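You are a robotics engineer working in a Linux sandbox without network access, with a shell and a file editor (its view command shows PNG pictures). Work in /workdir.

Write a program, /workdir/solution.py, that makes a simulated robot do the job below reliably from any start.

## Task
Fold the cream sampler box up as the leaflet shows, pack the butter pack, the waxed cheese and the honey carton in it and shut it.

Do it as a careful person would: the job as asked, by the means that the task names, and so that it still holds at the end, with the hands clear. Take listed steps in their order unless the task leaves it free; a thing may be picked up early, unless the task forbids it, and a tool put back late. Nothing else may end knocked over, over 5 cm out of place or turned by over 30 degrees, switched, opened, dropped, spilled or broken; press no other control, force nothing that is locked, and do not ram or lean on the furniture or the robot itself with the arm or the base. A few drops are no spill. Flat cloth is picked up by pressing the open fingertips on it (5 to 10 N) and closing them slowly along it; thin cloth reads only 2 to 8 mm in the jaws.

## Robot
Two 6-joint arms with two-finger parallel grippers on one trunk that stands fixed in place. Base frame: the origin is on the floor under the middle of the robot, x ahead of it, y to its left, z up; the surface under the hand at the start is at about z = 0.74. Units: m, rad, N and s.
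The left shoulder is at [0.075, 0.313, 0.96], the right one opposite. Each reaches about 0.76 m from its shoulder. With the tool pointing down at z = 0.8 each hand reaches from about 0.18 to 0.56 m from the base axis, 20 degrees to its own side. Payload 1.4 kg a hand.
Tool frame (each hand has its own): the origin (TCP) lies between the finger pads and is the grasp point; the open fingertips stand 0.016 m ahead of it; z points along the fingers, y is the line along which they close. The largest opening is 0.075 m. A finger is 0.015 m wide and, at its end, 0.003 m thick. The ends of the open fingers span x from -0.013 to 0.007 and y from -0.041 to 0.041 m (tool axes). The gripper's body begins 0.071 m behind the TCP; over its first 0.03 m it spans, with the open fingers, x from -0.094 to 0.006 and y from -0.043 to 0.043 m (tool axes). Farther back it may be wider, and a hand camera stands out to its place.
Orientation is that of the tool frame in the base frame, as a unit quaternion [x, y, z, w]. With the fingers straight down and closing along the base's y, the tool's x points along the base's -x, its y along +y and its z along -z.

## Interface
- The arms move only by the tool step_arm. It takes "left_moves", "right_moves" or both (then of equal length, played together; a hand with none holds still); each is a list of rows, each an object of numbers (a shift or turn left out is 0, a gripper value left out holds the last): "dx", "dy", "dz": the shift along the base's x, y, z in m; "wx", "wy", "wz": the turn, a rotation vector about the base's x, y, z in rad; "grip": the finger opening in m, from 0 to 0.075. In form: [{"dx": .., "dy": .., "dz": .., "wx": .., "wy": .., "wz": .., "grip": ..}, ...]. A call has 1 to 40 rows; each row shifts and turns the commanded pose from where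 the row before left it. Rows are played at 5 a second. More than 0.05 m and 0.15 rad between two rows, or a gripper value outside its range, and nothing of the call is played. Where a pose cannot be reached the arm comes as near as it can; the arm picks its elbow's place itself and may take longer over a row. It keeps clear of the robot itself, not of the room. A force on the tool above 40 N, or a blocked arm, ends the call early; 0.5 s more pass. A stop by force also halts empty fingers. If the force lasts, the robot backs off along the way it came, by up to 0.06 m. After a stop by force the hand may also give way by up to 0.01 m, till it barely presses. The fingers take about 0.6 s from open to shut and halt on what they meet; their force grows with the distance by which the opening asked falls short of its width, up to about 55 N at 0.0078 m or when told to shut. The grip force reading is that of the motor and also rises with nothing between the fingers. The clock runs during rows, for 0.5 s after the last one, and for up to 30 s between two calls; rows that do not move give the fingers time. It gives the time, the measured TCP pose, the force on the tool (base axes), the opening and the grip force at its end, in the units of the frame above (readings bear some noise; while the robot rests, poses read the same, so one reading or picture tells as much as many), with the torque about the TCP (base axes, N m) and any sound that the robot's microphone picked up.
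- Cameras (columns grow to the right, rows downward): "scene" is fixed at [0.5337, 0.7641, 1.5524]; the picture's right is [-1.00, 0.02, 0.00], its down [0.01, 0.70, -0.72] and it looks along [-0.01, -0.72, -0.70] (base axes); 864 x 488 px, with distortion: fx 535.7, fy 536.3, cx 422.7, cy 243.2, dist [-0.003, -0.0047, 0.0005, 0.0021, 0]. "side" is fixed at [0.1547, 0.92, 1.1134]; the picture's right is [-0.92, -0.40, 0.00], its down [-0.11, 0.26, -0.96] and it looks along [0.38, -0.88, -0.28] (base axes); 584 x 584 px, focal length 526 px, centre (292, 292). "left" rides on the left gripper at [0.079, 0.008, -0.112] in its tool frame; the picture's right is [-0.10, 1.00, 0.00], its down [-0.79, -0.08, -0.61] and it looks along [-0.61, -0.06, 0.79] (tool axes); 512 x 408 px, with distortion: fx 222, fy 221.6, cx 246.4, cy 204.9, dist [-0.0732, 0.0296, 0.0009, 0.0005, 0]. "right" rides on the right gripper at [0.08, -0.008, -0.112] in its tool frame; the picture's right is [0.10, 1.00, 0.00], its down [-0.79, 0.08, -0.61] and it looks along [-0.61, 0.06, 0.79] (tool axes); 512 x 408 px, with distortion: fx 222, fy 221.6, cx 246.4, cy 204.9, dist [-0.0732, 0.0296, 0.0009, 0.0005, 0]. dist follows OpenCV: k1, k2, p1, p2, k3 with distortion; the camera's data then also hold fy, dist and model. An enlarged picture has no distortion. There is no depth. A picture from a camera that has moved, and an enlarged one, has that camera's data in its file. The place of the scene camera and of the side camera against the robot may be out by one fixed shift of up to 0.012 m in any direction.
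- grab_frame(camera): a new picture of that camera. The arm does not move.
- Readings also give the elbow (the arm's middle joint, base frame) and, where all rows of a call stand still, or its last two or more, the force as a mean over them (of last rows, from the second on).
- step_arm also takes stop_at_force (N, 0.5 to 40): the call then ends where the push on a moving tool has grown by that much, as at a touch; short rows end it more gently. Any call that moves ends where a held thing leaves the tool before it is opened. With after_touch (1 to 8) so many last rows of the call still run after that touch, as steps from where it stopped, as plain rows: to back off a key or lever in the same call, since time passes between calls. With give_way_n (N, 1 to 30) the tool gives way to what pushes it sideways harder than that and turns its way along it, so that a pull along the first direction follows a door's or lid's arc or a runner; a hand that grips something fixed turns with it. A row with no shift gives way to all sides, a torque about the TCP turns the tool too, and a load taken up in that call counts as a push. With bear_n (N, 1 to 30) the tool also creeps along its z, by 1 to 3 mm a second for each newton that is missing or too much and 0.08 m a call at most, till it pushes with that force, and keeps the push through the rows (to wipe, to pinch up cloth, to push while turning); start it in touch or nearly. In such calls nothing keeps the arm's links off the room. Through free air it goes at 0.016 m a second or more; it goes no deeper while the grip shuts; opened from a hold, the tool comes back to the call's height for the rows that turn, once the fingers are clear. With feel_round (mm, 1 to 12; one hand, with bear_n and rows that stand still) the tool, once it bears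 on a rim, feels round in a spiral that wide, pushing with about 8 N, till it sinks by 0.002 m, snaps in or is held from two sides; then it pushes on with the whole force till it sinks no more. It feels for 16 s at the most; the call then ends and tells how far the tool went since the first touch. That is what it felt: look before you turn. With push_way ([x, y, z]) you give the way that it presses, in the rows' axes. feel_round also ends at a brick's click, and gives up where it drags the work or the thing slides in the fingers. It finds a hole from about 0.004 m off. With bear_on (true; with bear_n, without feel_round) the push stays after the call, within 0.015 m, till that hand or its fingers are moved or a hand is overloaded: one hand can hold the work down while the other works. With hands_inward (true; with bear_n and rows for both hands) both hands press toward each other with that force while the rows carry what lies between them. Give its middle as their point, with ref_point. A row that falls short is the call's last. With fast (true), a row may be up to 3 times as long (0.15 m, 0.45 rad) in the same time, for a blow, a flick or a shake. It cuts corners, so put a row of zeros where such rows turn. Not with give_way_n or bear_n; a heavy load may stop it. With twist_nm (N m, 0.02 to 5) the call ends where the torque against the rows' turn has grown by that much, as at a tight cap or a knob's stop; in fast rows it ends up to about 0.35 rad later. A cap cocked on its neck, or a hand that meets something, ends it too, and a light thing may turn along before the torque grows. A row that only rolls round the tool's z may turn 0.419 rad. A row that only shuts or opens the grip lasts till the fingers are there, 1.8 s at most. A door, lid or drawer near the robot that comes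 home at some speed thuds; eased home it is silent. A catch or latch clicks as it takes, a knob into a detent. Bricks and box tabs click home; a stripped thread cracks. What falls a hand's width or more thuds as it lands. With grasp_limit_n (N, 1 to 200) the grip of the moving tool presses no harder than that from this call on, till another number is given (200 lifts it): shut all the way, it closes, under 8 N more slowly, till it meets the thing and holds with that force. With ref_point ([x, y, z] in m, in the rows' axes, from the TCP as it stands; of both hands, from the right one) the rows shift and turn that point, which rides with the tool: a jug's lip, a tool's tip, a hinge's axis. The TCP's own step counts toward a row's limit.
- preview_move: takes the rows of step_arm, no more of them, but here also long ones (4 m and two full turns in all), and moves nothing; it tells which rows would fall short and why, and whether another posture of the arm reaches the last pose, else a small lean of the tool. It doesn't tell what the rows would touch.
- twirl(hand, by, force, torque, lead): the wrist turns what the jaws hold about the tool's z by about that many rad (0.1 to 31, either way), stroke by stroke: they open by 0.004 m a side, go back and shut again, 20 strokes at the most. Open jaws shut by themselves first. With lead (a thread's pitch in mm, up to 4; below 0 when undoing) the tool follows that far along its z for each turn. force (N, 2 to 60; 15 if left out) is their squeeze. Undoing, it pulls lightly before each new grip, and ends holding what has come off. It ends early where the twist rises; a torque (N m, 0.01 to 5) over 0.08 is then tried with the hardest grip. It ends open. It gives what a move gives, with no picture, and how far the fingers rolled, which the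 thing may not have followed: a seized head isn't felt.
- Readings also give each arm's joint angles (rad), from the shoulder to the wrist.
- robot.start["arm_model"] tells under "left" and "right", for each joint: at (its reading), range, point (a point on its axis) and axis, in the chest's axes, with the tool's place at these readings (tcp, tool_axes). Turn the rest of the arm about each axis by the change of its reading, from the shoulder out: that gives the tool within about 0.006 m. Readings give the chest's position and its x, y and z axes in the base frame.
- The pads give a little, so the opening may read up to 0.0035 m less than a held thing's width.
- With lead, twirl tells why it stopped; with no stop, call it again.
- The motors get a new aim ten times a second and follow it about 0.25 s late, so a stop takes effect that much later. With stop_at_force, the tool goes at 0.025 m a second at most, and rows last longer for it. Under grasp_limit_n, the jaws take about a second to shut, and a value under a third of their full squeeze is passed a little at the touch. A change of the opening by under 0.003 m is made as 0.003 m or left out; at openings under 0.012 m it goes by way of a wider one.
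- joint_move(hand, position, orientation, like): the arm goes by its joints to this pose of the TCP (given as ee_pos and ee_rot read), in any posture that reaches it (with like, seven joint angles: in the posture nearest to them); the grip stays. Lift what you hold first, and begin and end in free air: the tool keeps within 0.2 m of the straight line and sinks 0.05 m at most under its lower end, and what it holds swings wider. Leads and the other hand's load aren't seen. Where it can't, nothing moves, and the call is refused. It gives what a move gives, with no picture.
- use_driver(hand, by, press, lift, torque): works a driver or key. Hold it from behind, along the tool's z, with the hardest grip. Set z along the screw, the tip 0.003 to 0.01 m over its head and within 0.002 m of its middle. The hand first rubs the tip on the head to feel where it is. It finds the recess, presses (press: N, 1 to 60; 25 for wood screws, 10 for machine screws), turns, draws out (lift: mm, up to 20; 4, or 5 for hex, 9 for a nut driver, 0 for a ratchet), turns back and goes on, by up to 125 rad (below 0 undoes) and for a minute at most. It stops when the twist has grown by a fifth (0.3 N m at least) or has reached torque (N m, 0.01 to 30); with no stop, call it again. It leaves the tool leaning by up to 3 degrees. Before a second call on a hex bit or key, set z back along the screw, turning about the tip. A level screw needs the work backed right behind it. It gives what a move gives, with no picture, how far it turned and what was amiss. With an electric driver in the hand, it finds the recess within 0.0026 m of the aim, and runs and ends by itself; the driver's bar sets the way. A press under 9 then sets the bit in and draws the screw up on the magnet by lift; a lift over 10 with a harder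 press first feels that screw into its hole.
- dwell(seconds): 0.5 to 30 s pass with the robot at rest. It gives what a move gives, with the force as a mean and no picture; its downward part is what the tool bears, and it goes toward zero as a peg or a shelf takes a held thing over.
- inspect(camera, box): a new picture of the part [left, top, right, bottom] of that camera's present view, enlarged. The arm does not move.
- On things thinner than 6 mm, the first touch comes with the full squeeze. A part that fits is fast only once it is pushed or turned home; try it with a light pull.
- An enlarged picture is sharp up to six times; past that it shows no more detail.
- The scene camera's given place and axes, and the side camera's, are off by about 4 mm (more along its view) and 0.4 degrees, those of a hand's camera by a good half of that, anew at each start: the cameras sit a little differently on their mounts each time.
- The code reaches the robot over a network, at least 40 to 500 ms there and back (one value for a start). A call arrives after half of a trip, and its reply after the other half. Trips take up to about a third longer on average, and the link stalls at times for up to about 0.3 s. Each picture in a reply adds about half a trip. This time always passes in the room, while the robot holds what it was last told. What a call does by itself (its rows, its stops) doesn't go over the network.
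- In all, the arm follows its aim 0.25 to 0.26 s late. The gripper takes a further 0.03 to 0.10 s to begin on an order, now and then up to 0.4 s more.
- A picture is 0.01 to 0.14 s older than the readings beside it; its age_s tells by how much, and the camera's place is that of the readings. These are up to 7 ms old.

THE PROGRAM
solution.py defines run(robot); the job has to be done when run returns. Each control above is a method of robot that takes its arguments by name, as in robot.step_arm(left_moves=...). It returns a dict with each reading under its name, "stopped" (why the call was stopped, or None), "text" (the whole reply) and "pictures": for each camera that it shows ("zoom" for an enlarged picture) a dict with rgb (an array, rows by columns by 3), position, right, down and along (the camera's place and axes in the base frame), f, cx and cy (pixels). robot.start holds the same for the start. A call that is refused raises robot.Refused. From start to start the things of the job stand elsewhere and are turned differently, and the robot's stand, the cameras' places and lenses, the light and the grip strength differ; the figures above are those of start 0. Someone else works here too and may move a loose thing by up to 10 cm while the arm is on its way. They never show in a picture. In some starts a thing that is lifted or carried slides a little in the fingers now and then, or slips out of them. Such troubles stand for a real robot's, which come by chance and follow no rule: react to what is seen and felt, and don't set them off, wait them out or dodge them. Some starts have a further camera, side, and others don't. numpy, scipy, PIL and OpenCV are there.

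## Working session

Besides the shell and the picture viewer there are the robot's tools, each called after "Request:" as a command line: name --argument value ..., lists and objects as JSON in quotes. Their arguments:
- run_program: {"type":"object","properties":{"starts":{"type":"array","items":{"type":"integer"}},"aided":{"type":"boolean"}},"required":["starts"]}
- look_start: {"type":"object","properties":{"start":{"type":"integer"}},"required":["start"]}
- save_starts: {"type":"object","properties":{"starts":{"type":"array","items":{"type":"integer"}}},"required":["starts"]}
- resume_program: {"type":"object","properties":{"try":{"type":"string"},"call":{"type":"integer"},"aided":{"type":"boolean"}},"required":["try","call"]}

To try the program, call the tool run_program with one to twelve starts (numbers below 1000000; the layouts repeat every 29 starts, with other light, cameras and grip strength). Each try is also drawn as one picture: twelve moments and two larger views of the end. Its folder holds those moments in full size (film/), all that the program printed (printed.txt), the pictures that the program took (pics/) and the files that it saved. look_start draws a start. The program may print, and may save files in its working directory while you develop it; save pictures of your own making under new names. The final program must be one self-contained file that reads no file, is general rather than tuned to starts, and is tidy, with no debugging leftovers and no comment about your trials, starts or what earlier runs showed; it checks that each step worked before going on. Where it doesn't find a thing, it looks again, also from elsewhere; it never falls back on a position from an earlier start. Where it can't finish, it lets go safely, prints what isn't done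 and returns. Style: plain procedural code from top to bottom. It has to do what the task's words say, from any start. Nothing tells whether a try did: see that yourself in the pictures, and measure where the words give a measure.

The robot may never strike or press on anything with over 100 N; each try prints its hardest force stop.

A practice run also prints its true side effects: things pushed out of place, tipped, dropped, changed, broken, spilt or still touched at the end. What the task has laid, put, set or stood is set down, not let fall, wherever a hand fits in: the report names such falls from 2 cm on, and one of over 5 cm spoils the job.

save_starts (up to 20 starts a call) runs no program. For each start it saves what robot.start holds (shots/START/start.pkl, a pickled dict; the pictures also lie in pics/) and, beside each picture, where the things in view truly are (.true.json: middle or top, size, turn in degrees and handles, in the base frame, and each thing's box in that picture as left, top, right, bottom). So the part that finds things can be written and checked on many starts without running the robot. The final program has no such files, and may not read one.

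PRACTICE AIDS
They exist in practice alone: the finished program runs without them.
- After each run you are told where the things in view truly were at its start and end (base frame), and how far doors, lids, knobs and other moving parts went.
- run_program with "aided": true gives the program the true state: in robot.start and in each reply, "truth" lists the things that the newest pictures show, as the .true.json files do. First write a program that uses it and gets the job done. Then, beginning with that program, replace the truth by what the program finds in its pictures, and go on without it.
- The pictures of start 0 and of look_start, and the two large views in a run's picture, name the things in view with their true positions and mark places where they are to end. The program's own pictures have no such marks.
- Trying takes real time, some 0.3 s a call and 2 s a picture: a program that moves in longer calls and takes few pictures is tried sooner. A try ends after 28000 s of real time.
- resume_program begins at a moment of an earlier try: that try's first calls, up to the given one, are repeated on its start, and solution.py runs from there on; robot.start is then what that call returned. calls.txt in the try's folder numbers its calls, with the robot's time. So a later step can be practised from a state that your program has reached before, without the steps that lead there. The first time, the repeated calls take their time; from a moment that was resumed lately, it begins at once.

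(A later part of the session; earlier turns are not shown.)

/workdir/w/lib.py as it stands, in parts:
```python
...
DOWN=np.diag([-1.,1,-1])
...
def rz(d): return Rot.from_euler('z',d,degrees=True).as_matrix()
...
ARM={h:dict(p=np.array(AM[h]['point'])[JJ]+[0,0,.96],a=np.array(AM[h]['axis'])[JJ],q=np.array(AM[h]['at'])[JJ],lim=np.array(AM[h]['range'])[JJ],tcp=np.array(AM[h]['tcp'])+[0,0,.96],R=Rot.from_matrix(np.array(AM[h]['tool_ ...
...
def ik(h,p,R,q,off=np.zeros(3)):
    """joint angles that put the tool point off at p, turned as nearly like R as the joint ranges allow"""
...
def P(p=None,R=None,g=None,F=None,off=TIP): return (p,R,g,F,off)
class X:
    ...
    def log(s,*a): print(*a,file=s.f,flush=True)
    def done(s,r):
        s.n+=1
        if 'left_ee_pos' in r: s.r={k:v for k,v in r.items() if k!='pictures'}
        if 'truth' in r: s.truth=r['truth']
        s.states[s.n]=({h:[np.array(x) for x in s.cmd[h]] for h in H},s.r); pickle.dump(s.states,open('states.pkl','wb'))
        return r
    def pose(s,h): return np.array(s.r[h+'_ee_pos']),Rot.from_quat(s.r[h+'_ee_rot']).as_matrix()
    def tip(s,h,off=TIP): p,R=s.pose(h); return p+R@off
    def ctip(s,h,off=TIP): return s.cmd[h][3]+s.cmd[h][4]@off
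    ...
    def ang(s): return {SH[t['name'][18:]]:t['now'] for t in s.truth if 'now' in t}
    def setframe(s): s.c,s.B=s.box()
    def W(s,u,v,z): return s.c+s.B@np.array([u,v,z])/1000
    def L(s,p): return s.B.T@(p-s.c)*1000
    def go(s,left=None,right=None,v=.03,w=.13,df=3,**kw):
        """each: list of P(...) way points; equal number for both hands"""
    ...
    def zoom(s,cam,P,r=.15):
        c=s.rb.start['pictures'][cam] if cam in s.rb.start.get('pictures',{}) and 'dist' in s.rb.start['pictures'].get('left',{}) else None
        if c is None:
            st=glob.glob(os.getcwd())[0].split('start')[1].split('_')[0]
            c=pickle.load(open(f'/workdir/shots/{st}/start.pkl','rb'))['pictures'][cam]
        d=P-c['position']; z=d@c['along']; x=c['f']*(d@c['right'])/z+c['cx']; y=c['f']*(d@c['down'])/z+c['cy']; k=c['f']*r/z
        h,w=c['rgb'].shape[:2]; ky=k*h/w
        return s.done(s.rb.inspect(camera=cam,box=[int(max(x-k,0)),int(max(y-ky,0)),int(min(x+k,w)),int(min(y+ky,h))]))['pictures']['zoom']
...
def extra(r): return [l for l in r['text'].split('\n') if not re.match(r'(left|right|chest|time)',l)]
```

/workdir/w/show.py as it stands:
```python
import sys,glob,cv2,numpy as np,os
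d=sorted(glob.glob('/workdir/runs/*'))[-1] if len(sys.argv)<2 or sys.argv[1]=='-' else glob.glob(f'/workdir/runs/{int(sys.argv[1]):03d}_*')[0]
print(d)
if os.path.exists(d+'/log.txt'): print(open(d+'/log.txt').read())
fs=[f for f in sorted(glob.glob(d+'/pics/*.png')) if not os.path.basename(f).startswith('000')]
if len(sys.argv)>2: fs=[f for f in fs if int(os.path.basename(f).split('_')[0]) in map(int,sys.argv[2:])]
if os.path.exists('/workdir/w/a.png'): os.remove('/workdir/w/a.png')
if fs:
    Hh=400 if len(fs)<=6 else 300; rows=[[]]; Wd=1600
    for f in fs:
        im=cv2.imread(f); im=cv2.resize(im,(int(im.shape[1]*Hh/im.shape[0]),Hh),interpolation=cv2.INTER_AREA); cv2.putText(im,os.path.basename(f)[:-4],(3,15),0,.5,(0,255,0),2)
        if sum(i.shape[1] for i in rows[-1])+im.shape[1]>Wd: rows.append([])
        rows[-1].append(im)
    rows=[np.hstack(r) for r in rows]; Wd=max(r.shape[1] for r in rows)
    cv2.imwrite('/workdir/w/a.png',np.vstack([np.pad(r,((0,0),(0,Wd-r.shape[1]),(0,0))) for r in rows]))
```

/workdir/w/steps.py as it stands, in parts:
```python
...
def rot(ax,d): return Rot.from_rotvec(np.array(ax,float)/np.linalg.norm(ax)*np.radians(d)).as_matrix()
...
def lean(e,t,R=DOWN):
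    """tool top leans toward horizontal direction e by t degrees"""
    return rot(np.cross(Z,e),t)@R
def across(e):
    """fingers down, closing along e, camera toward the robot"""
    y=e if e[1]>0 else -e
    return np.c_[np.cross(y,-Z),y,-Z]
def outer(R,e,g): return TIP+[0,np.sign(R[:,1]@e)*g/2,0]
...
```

View /workdir/w/a.png

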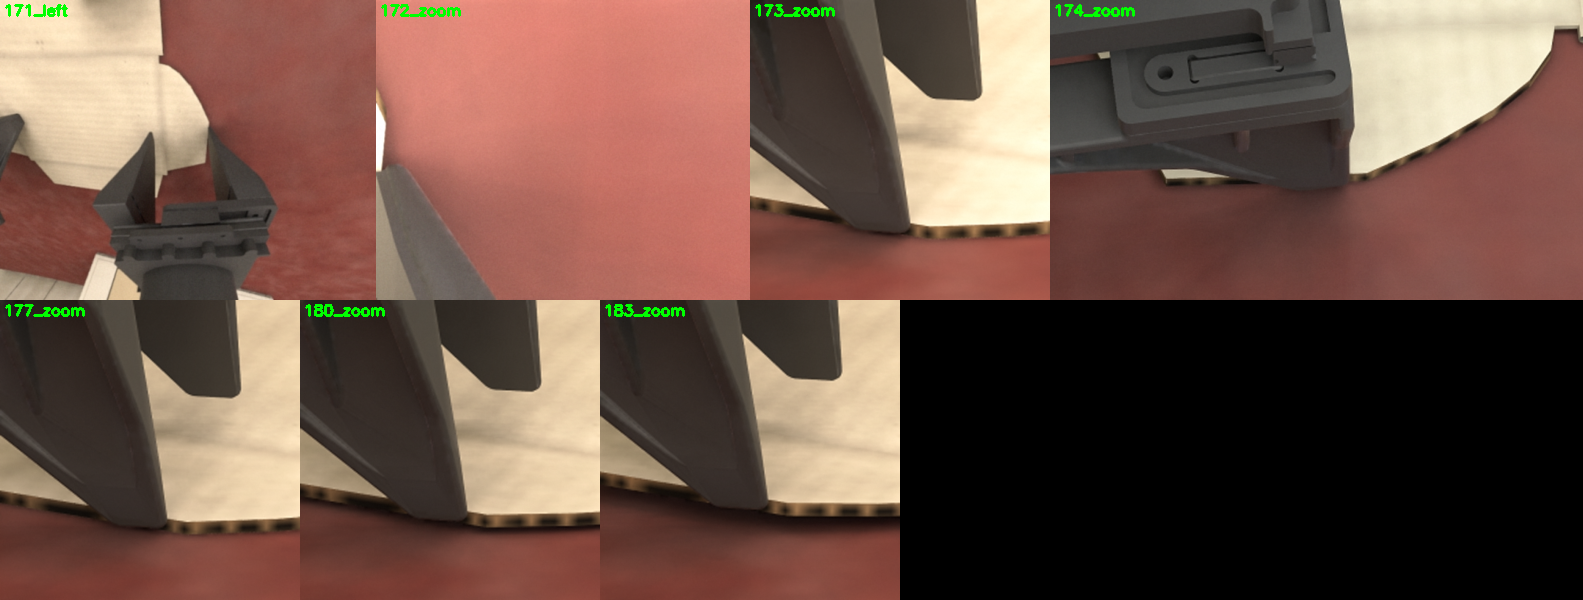

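```bash
cd /workdir; cat > solution.py <<'E'
import sys; sys.path.insert(0,'/workdir/w')
from steps import *
def run(robot):
    x=X(robot,(42,140)); x.setframe(); h='left'; e=x.B@[0,1,0]; L=.042; g=.05; t0=12; N=17
    R0=across(e); R=lean(e,t0,R0); off=outer(R,e,g); p=x.ctip(h,off)-Z*.015
    for i,a in enumerate((17,19,21,23,25,27,29)):
        x.go(**{h:P(p+Z*a*.001,F=-N*e,off=off)},v=.004)
        x.log(a,x.L(x.tip(h,off)),x.B.T@x.r[h+'_contact_force'],x.ang().get('Lw'),np.degrees(np.arcsin(-x.pose(h)[1][:,2]@e)).round(1),x.B.T@x.pose(h)[1][:,0]*57.3)
        x.zoom('side',x.W(188,135,15),.03)
E
```

```text
(no output)
```

Request:
resume_program --try "042_start0" --call 140 --aided true

```text
start 0: the program ran to its end; ended at 297 s after 14 calls; force stops 0; side effects: sampler lid is still touched; picture: runs/043_start0/film.png
truly, at the start (base frame, m): cream sampler box middle [0.39, 0.058, 0.741], turned -91.0 degrees; butter pack middle [0.53, 0.231, 0.756], turned 123.0 degrees; cream sampler box inside top [0.392, 0.058, 0.743], turned -91.0 degrees; waxed cheese middle [0.478, 0.353, 0.756], turned -108.0 degrees; honey carton middle [0.494, -0.32, 0.756], turned 81.0 degrees; cream sampler box right front ear middle [0.295, -0.067, 0.741], turned to -0.0 degrees (shut 90.0, open 0.0); cream sampler box right side middle [0.387, -0.069, 0.741], turned to 0.0 degrees (shut 90.0, open 0.0); cream sampler box front wall middle [0.298, 0.06, 0.741], turned to -0.0 degrees (shut 90.0, open 0.0); cream sampler box wall top middle [0.269, 0.061, 0.741], turned to -0.0 degrees (shut 90.0, open 0.0); cream sampler box right back ear middle [0.479, -0.07, 0.741], turned to 0.0 degrees (shut 90.0, open 0.0); cream sampler box inner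 wall middle [0.241, 0.061, 0.741], turned to -0.0 degrees (shut 90.0, open 0.0); cream sampler box back wall middle [0.482, 0.056, 0.741], turned to -0.0 degrees (shut 90.0, open 0.0); cream sampler box right lid wing middle [0.57, -0.061, 0.741], turned to 0.0 degrees (shut 90.0, open 0.0); cream sampler box left front ear middle [0.3, 0.187, 0.741], turned to -0.0 degrees (shut 90.0, open 0.0); cream sampler box left side middle [0.393, 0.185, 0.741], turned to 0.0 degrees (shut 90.0, open 0.0); cream sampler box lid middle [0.569, 0.055, 0.741], turned to -0.0 degrees (shut 90.0, open 0.0)
truly, at the end (base frame, m): cream sampler box middle [0.298, -0.001, 0.742], turned -89.0 degrees; butter pack middle [0.356, 0.387, 0.756], turned 95.0 degrees; cream sampler box inside top [0.3, -0.001, 0.743], turned -89.0 degrees; waxed cheese middle [0.475, 0.369, 0.756], turned -124.0 degrees; honey carton middle [0.494, -0.32, 0.756], turned 81.0 degrees; cream sampler box right lid wing middle [0.481, -0.115, 0.744], turned to 7.6 degrees (shut 90.0, open 0.0); cream sampler box lid middle [0.477, 0.0, 0.741], turned to 0.1 degrees (shut 90.0, open 0.0); cream sampler box right back ear middle [0.375, -0.077, 0.767], turned to 62.3 degrees (shut 90.0, open 0.0); cream sampler box lid flap middle [0.56, 0.001, 0.741], turned to 0.2 degrees (shut 90.0, open 0.0); cream sampler box back wall middle [0.39, 0.0, 0.741], turned to -0.1 degrees (shut 90.0, open 0.0); cream sampler box left lid wing middle [0.479, 0.116, 0.741], turned to -0.0 degrees (shut 90.0, open 0.0); cream sampler box left back ear middle [0.369, 0.074, 0.767], turned to 71.7 degrees (shut 90.0, open 0.0); cream sampler box right side middle [0.299, -0.103, 0.767], turned to 89.2 degrees (shut 90.0, open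 0.0); cream sampler box left side middle [0.297, 0.1, 0.767], turned to 89.2 degrees (shut 90.0, open 0.0); cream sampler box inner wall middle [0.238, -0.002, 0.767], turned to 89.0 degrees (shut 90.0, open 0.0); cream sampler box wall top middle [0.234, -0.002, 0.793], turned to 90.2 degrees (shut 90.0, open 0.0)
truly, parts that move: cream sampler box right front ear turns from 90 (shut) to 0 (open) degrees: -0 at the start, -0 to -0 on the way, -0 at the end; cream sampler box right side turns from 90 (shut) to 0 (open) degrees: 0 at the start, 0 to 89.2 on the way, 89.2 at the end; cream sampler box front wall turns from 90 (shut) to 0 (open) degrees: -0 at the start, -0 to -0 on the way, -0 at the end; cream sampler box wall top turns from 90 (shut) to 0 (open) degrees: -0 at the start, -0 to 90.2 on the way, 90.2 at the end; cream sampler box right back ear turns from 90 (shut) to 0 (open) degrees: 0 at the start, 0 to 62.3 on the way, 62.3 at the end; cream sampler box inner wall turns from 90 (shut) to 0 (open) degrees: -0 at the start, -0 to 89 on the way, 89 at the end; cream sampler box back wall turns from 90 (shut) to 0 (open) degrees: -0 at the start, -0.1 to -0 on the way, -0.1 at the end; cream sampler box right lid wing turns from 90 (shut) to 0 (open) degrees: 0 at the start, 0 to 7.7 on the way, 7.6 at the end
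```

```bash
cd /workdir; python w/show.py
```

```text
/workdir/runs/043_start0
17 [177.3  19.3  36.6] [ 0.9 -3.5 -1.4] -0.0 29.1 [-57.3  -1.3   1.8]
19 [181.4  19.   41.9] [-2.9  1.9 -0.2] -0.0 30.2 [-57.2  -2.2   1.8]
21 [182.9  19.6  45.9] [ 6.  -2.4 -1.2] -0.0 30.5 [-57.2  -2.3   1.5]
23 [182.5  18.7  45.9] [-4.9  2.9 -0.5] -0.0 30.4 [-57.2  -2.4   1.6]
25 [183.3  18.9  48.2] [-0.4 -0.2 -1. ] -0.0 30.5 [-57.2  -2.4   1.4]
27 [183.7  19.   51. ] [ 1.7 -1.4 -0.2] -0.0 30.6 [-57.2  -2.5   1.4]
29 [182.9  18.6  52.2] [ 0.6 -0.7 -1.1] -0.0 30.6 [-57.2  -2.5   1.6]
```

View /workdir/w/a.png

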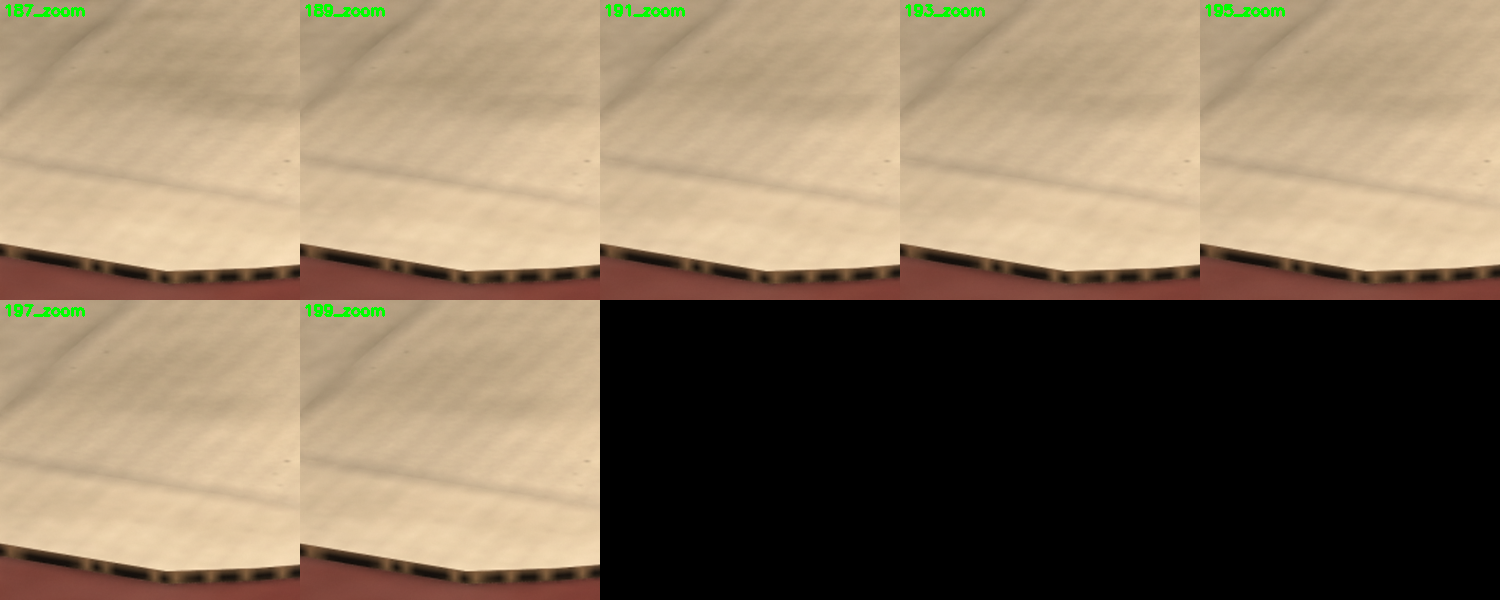

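```bash
cd /workdir; python - <<'E'
import sys; sys.path.insert(0,'w')
from lib import *
np.set_printoptions(precision=2)
for run,ns,h in ((41,(124,125,126),'left'),(42,(132,140),'left'),(43,(143,),'left'),(41,(108,109,110),'right'),(33,(107,108),'left')):
    S=pickle.load(open(glob.glob(f'runs/{run:03d}_*/states.pkl')[0],'rb'))
    for n in ns:
        c,r=S[n]; c=c[h]; q=np.array(r[h+'_joint angles'])[JJ]
        qc,e=ik(h,c[0],c[1],c[6])
        print(run,n,h,'F',c[5],'\n  want',np.degrees(c[6]),'\n  cmd ',np.degrees(qc),round(e,3),'\n  read',np.degrees(q), ' read-want',np.degrees(q-c[6]))
print(np.degrees(ARM['left']['lim']))
E
```

```text
41 124 left F [0. 0. 0.] 
  want [15.81 58.66 65.99 52.03 78.47 16.14] 
  cmd  [15.81 58.66 65.99 52.03 78.47 16.14] 0.0 
  read [15.41 58.61 65.32 52.43 77.98 24.58]  read-want [-0.4  -0.04 -0.68  0.4  -0.49  8.44]
41 125 left F [ 0.  -6.  -3.5] 
  want [17.61 60.73 64.35 51.23 78.58 17.98] 
  cmd  [19.44 61.54 64.41 47.95 73.17 19.18] 0.0 
  read [16.9  60.39 64.97 50.82 76.89 25.9 ]  read-want [-0.71 -0.34  0.62 -0.41 -1.69  7.92]
41 126 left F [  0. -17.  -4.] 
  want [18.79 60.36 64.65 51.07 78.66 19.17] 
  cmd  [23.93 60.75 63.87 42.32 62.64 22.88] 0.0 
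  read [18.11 60.91 63.71 51.51 77.69 26.53]  read-want [-0.68  0.55 -0.94  0.44 -0.96  7.35]
42 132 left F [  0. -17.   0.] 
  want [19.14 60.59 64.05 51.37 78.68 19.53] 
  cmd  [24.28 59.72 62.67 43.15 62.11 23.43] 0.0 
  read [18.62 61.08 63.31 51.8  78.09 26.53]  read-want [-0.52  0.48 -0.74  0.43 -0.59  7.  ]
42 140 left F [  0. -17.   0.] 
  want [19.14 59.15 63.26 53.6  78.68 19.53] 
  cmd  [24.28 58.35 61.91 45.38 62.11 23.43] 0.0 
  read [18.62 60.22 62.91 53.   78.09 26.53]  read-want [-0.52  1.06 -0.34 -0.6  -0.59  7.  ]
43 143 left F [  0.3 -17.    0. ] 
  want [19.14 58.79 63.   54.22 78.68 19.53] 
  cmd  [24.25 57.96 61.59 45.59 62.22 23.39] 0.0 
  read [24.18 59.19 61.19 46.12 62.8  31.11]  read-want [  5.04   0.39  -1.81  -8.1  -15.88  11.58]
41 108 right F [0. 0. 0.] 
  want [15.77 58.89 65.52 52.29 78.46 16.11] 
  cmd  [15.77 58.89 65.52 52.29 78.46 16.11] 0.0 
  read [15.7  58.33 65.78 52.2  78.61 16.39]  read-want [-0.08 -0.57  0.26 -0.09  0.15  0.28]
41 109 right F [ 0.   6.  -3.5] 
  want [17.57 60.97 63.87 51.49 78.57 17.94] 
  cmd  [19.41 61.77 63.93 48.21 73.16 19.14] 0.0 
  read [17.48 60.5  64.69 50.19 76.78 17.82]  read-want [-0.1  -0.46  0.82 -1.3  -1.79 -0.12]
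41 110 right F [ 0. 17. -4.] 
  want [18.57 61.84 61.98 52.3  78.63 18.95] 
  cmd  [23.78 62.25 61.24 43.64 62.59 22.66] 0.0 
  read [17.88 61.48 62.8  51.51 76.2  18.51]  read-want [-0.69 -0.36  0.82 -0.8  -2.43 -0.45]
33 107 left F [-0.1 -6.  -3.5] 
  want [ 14.84  41.57 101.44  35.06  82.24  13.97] 
  cmd  [ 16.3   42.18 101.41  32.19  76.36  15.25] 0.0 
  read [ 13.81  41.71 101.41  34.78  80.79  21.72]  read-want [-1.03  0.15 -0.03 -0.28 -1.45  7.75]
33 108 left F [ -0.21 -12.    -4.  ] 
  want [ 15.44  41.39 101.76  34.84  82.26  14.58] 
  cmd  [ 18.35  41.87 101.31  29.57  70.36  17.23] 0.0 
  read [ 14.32  41.71 101.41  34.72  80.79  21.77]  read-want [-1.12  0.32 -0.34 -0.12 -1.47  7.2 ]
[[-148.  173.]
 [ -88.  118.]
 [   2.  175.]
 [ -88.   88.]
 [   2.  178.]
 [-118.  118.]]
```

```bash
cd /workdir
cat >> w/lib.py <<'E'
def _sync(s,h,p,R):
    q,e=ik(h,p,R,np.array(s.r[h+'_joint angles'])[JJ])
    r=s.rb.joint_move(hand=h,position=[float(v) for v in p],orientation=[float(v) for v in Rot.from_matrix(R).as_quat()],like=[float(v) for v in np.insert(q,2,0)])
    s.cmd[h]=[p,R,s.cmd[h][2],p,R,np.zeros(3),q]; s.done(r)
    s.log('sync',h,np.degrees(np.array(r[h+'_joint angles'])[JJ]-q),extra(r))
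X.sync=_sync
E
cat > solution.py <<'E'
import sys; sys.path.insert(0,'/workdir/w')
from steps import *
def attempt(x,h,o,e,L,yaw=0,pitch=0,N=12,t0=8,way=1,g=.05,Fd=4):
    ax=np.cross(Z,e); R0=rz(yaw)@rot(e,pitch)@across(e); R=lean(e,t0,R0); off=outer(R,e,g)
    x.go(**{h:[P(o+e*(L+.015)+Z*.03,R,g,[0,0,0],off),P(o+e*(L+.013)+Z*.01,off=off)]})
    x.go(**{h:[P(o+e*(L+.013),F=-3*Z,off=off),P(o+e*(L-.003),F=-6*e-3.5*Z,off=off),P(off=off)]},v=.006)
    p=x.tip(h,off)
    x.go(**{h:P(p-e*.004,F=-N*e-Fd*Z,off=off)})
    p=x.tip(h,off); out=f'z{(p[2]-.74)*1000:.1f} '
    x.go(**{h:[P(p,F=-N*e-Z,off=off),P(p+Z*.006,F=-N*e,off=off)]},v=.003)
    zc=.006; t=t0
    for i in range(16):
        a=x.ang().get('Lw' if h=='left' else 'Rw',-1); q=x.tip(h,off)
        if (p-q)@e>.012: out+=' POP'; break
        out+=f' {t}:{a:.0f}/{(q-p)[2]*1000-L*1000*np.sin(np.radians(a)):.1f}'
        if a<6.5: zc+=.003
        else: t+=4*way
        if t>40 or t<-12 or a>16: break
        x.go(**{h:P(p+Z*zc,lean(e,t,R0),off=off)})
    x.go(**{h:[P(x.tip(h,off),F=[0,0,0],off=off),P(x.tip(h,off)+Z*.02+e*.01,off=off),P(o+e*(L+.02)+Z*.03,R,off=off)]},df=9)
    return out+f" rest {x.ang().get('Lw')}"
def run(robot):
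    x=X(robot,(41,123)); x.setframe(); h='left'; e=x.B@[0,1,0]; L=.042; o=x.W(194,97.3,0)
    x.sync(h,x.W(190,170,100),DOWN)
    x.go(right=P(F=-26*Z+4*e))
    for kw in ({},dict(way=-1),dict(yaw=7),dict(yaw=-7),dict(pitch=7),dict(pitch=-7),dict(yaw=7,pitch=7),dict(yaw=7,pitch=-7),dict(yaw=-7,pitch=7),dict(yaw=-7,pitch=-7),dict(N=8),dict(N=17),dict(Fd=10)):
        x.setframe(); o=x.W(194,97.3,0)
        x.log(kw,attempt(x,h,o,e,L,**kw))
E
```

```text
(no output)
```

Request:
resume_program --try "041_start0" --call 123 --aided true

```text
start 0: the program crashed; ended at 395 s after 82 calls; force stops 0; side effects: sampler lid is still touched; sampler left dust is still touched; picture: runs/044_start0/film.png
truly, at the start (base frame, m): cream sampler box middle [0.39, 0.058, 0.741], turned -91.0 degrees; butter pack middle [0.53, 0.231, 0.756], turned 123.0 degrees; cream sampler box inside top [0.392, 0.058, 0.743], turned -91.0 degrees; waxed cheese middle [0.478, 0.353, 0.756], turned -108.0 degrees; honey carton middle [0.494, -0.32, 0.756], turned 81.0 degrees; cream sampler box right front ear middle [0.295, -0.067, 0.741], turned to -0.0 degrees (shut 90.0, open 0.0); cream sampler box right side middle [0.387, -0.069, 0.741], turned to 0.0 degrees (shut 90.0, open 0.0); cream sampler box front wall middle [0.298, 0.06, 0.741], turned to -0.0 degrees (shut 90.0, open 0.0); cream sampler box wall top middle [0.269, 0.061, 0.741], turned to -0.0 degrees (shut 90.0, open 0.0); cream sampler box right back ear middle [0.479, -0.07, 0.741], turned to 0.0 degrees (shut 90.0, open 0.0); cream sampler box inner wall middle [0.241, 0.061, 0.741], turned to -0.0 degrees (shut 90.0, open 0.0); cream sampler box back wall middle [0.482, 0.056, 0.741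], turned to -0.0 degrees (shut 90.0, open 0.0); cream sampler box right lid wing middle [0.57, -0.061, 0.741], turned to 0.0 degrees (shut 90.0, open 0.0); cream sampler box left front ear middle [0.3, 0.187, 0.741], turned to -0.0 degrees (shut 90.0, open 0.0); cream sampler box left side middle [0.393, 0.185, 0.741], turned to 0.0 degrees (shut 90.0, open 0.0); cream sampler box lid middle [0.569, 0.055, 0.741], turned to -0.0 degrees (shut 90.0, open 0.0)
truly, at the end (base frame, m): cream sampler box middle [0.298, 0.0, 0.742], turned -96.0 degrees; butter pack middle [0.356, 0.387, 0.756], turned 95.0 degrees; cream sampler box inside top [0.299, -0.001, 0.743], turned -96.0 degrees; waxed cheese middle [0.475, 0.369, 0.756], turned -124.0 degrees; honey carton middle [0.494, -0.32, 0.756], turned 81.0 degrees; cream sampler box left lid wing middle [0.491, 0.087, 0.757], turned to 55.4 degrees (shut 90.0, open 0.0); cream sampler box lid middle [0.476, -0.02, 0.742], turned to 0.1 degrees (shut 90.0, open 0.0); cream sampler box right lid wing middle [0.466, -0.135, 0.744], turned to 7.6 degrees (shut 90.0, open 0.0); cream sampler box lid flap middle [0.558, -0.029, 0.742], turned to 0.3 degrees (shut 90.0, open 0.0); cream sampler box right back ear middle [0.365, -0.085, 0.768], turned to 62.4 degrees (shut 90.0, open 0.0); cream sampler box back wall middle [0.389, -0.01, 0.742], turned to -0.3 degrees (shut 90.0, open 0.0); cream sampler box left back ear middle [0.378, 0.066, 0.768], turned to 71.6 degrees (shut 90.0, open 0.0); cream sampler box right side middle [0.286, -0.102, 0.767], turned to 89.2 degrees (shut 90.0, open 0.0); cream sampler box left side middle [0.309, 0.101, 0.767], turned to 89.2 degrees (shut 90.0, open 0.0); cream sampler box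 inner wall middle [0.238, 0.006, 0.767], turned to 89.1 degrees (shut 90.0, open 0.0); cream sampler box left front ear middle [0.243, 0.079, 0.767], turned to 89.6 degrees (shut 90.0, open 0.0)
truly, parts that move: cream sampler box right front ear turns from 90 (shut) to 0 (open) degrees: -0 at the start, -0 to -0 on the way, -0 at the end; cream sampler box right side turns from 90 (shut) to 0 (open) degrees: 0 at the start, 0 to 89.2 on the way, 89.2 at the end; cream sampler box front wall turns from 90 (shut) to 0 (open) degrees: -0 at the start, -0 to 89.4 on the way, 89.4 at the end; cream sampler box wall top turns from 90 (shut) to 0 (open) degrees: -0 at the start, -0 to 90.3 on the way, 90.1 at the end; cream sampler box right back ear turns from 90 (shut) to 0 (open) degrees: 0 at the start, 0 to 62.4 on the way, 62.4 at the end; cream sampler box inner wall turns from 90 (shut) to 0 (open) degrees: -0 at the start, -0 to 89.1 on the way, 89.1 at the end; cream sampler box back wall turns from 90 (shut) to 0 (open) degrees: -0 at the start, -0.3 to -0 on the way, -0.3 at the end; cream sampler box right lid wing turns from 90 (shut) to 0 (open) degrees: 0 at the start, 0 to 7.7 on the way, 7.6 at the end
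Traceback (most recent call last):
  File "solution.py", line 28, in run
    x.log(kw,attempt(x,h,o,e,L,**kw))
             ~~~~~~~^^^^^^^^^^^^^^^^
  File "solution.py", line 10, in attempt
    x.go(**{h:[P(p,F=-N*e-Z,off=off),P(p+Z*.006,F=-N*e,off=off)]},v=.003)
    ~~~~^^^^^^^^^^^^^^^^^^^^^^^^^^^^^^^^^^^^^^^^^^^^^^^^^^^^^^^^^^^^^^^^^
  File "/workdir/w/lib.py", line 103, in go
    if r['stopped'] or any('reach' in k for k in r): raise RuntimeError('stopped')
                                                     ^^^^^^^^^^^^^^^^^^^^^^^^^^^^^
RuntimeError: stopped
```

```bash
cd /workdir; python w/show.py
```

```text
/workdir/runs/044_start0
sync left [ 0.  -0.3  0.2 -0.2 -0.2  0. ] []
{} z1.3  8:4/1.0 8:4/1.1 8:5/1.3 8:9/1.4 12:11/2.2 16:10/3.0 20:10/3.6 24:7/3.8 28:7/5.0 32:7/4.4 36:8/5.3 40:7/5.9 rest 1.3
{'way': -1} z0.9  8:4/1.4 8:4/0.8 8:6/1.6 8:10/1.1 4:24/-0.8 rest 8.3
{'yaw': 7} z0.9  8:11/-3.7 12:16/-3.2 16:15/-2.4 20:14/-1.8 24:12/-1.5 28:11/-0.6 32:29/-9.5 rest 21.5
{'yaw': -7} z1.4  8:42/-10.4 rest 21.2
  UNREACH left 0.107 [200.9  84.5  28.2] [0.4 1.3 0.6 1.2 1.4 0.4]
{'pitch': 7} z1.7  POP rest 50.0
{'pitch': -7} z5.0  8:87/-40.6 rest 50.0
  UNREACH left 0.092 [200.4  86.    2.8] [0.4 1.3 0.6 1.2 1.4 0.5]
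  UNREACH left 0.103 [201.   81.5   6.8] [0.4 1.3 0.6 1.2 1.4 0.5]
{'yaw': 7, 'pitch': 7} z2.9  8:83/-40.0 rest 50.0
{'yaw': 7, 'pitch': -7} z4.0  8:87/-40.2 rest 50.0
  UNREACH left 0.09 [197.9  82.3  -0. ] [0.4 1.3 0.6 1.2 1.4 0.3]
  UNREACH left 0.099 [199.2  80.4   4.9] [0.4 1.3 0.6 1.2 1.4 0.3]
{'yaw': -7, 'pitch': 7} z-0.0  8:92/-38.2 rest 50.0
{'yaw': -7, 'pitch': -7} z5.1  8:91/-40.9 rest 50.0
{'N': 8} z2.2  8:86/-40.6 rest 50.0
  STOP stopped in row 13 (left hand): the arm was blocked (hand on something outside); the commanded pose is now the measured one
  TEXT ['stops so far: 1', 'stopped in row 13 (left hand): the arm was blocked (hand on something outside); the commanded pose is now the measured one']
```

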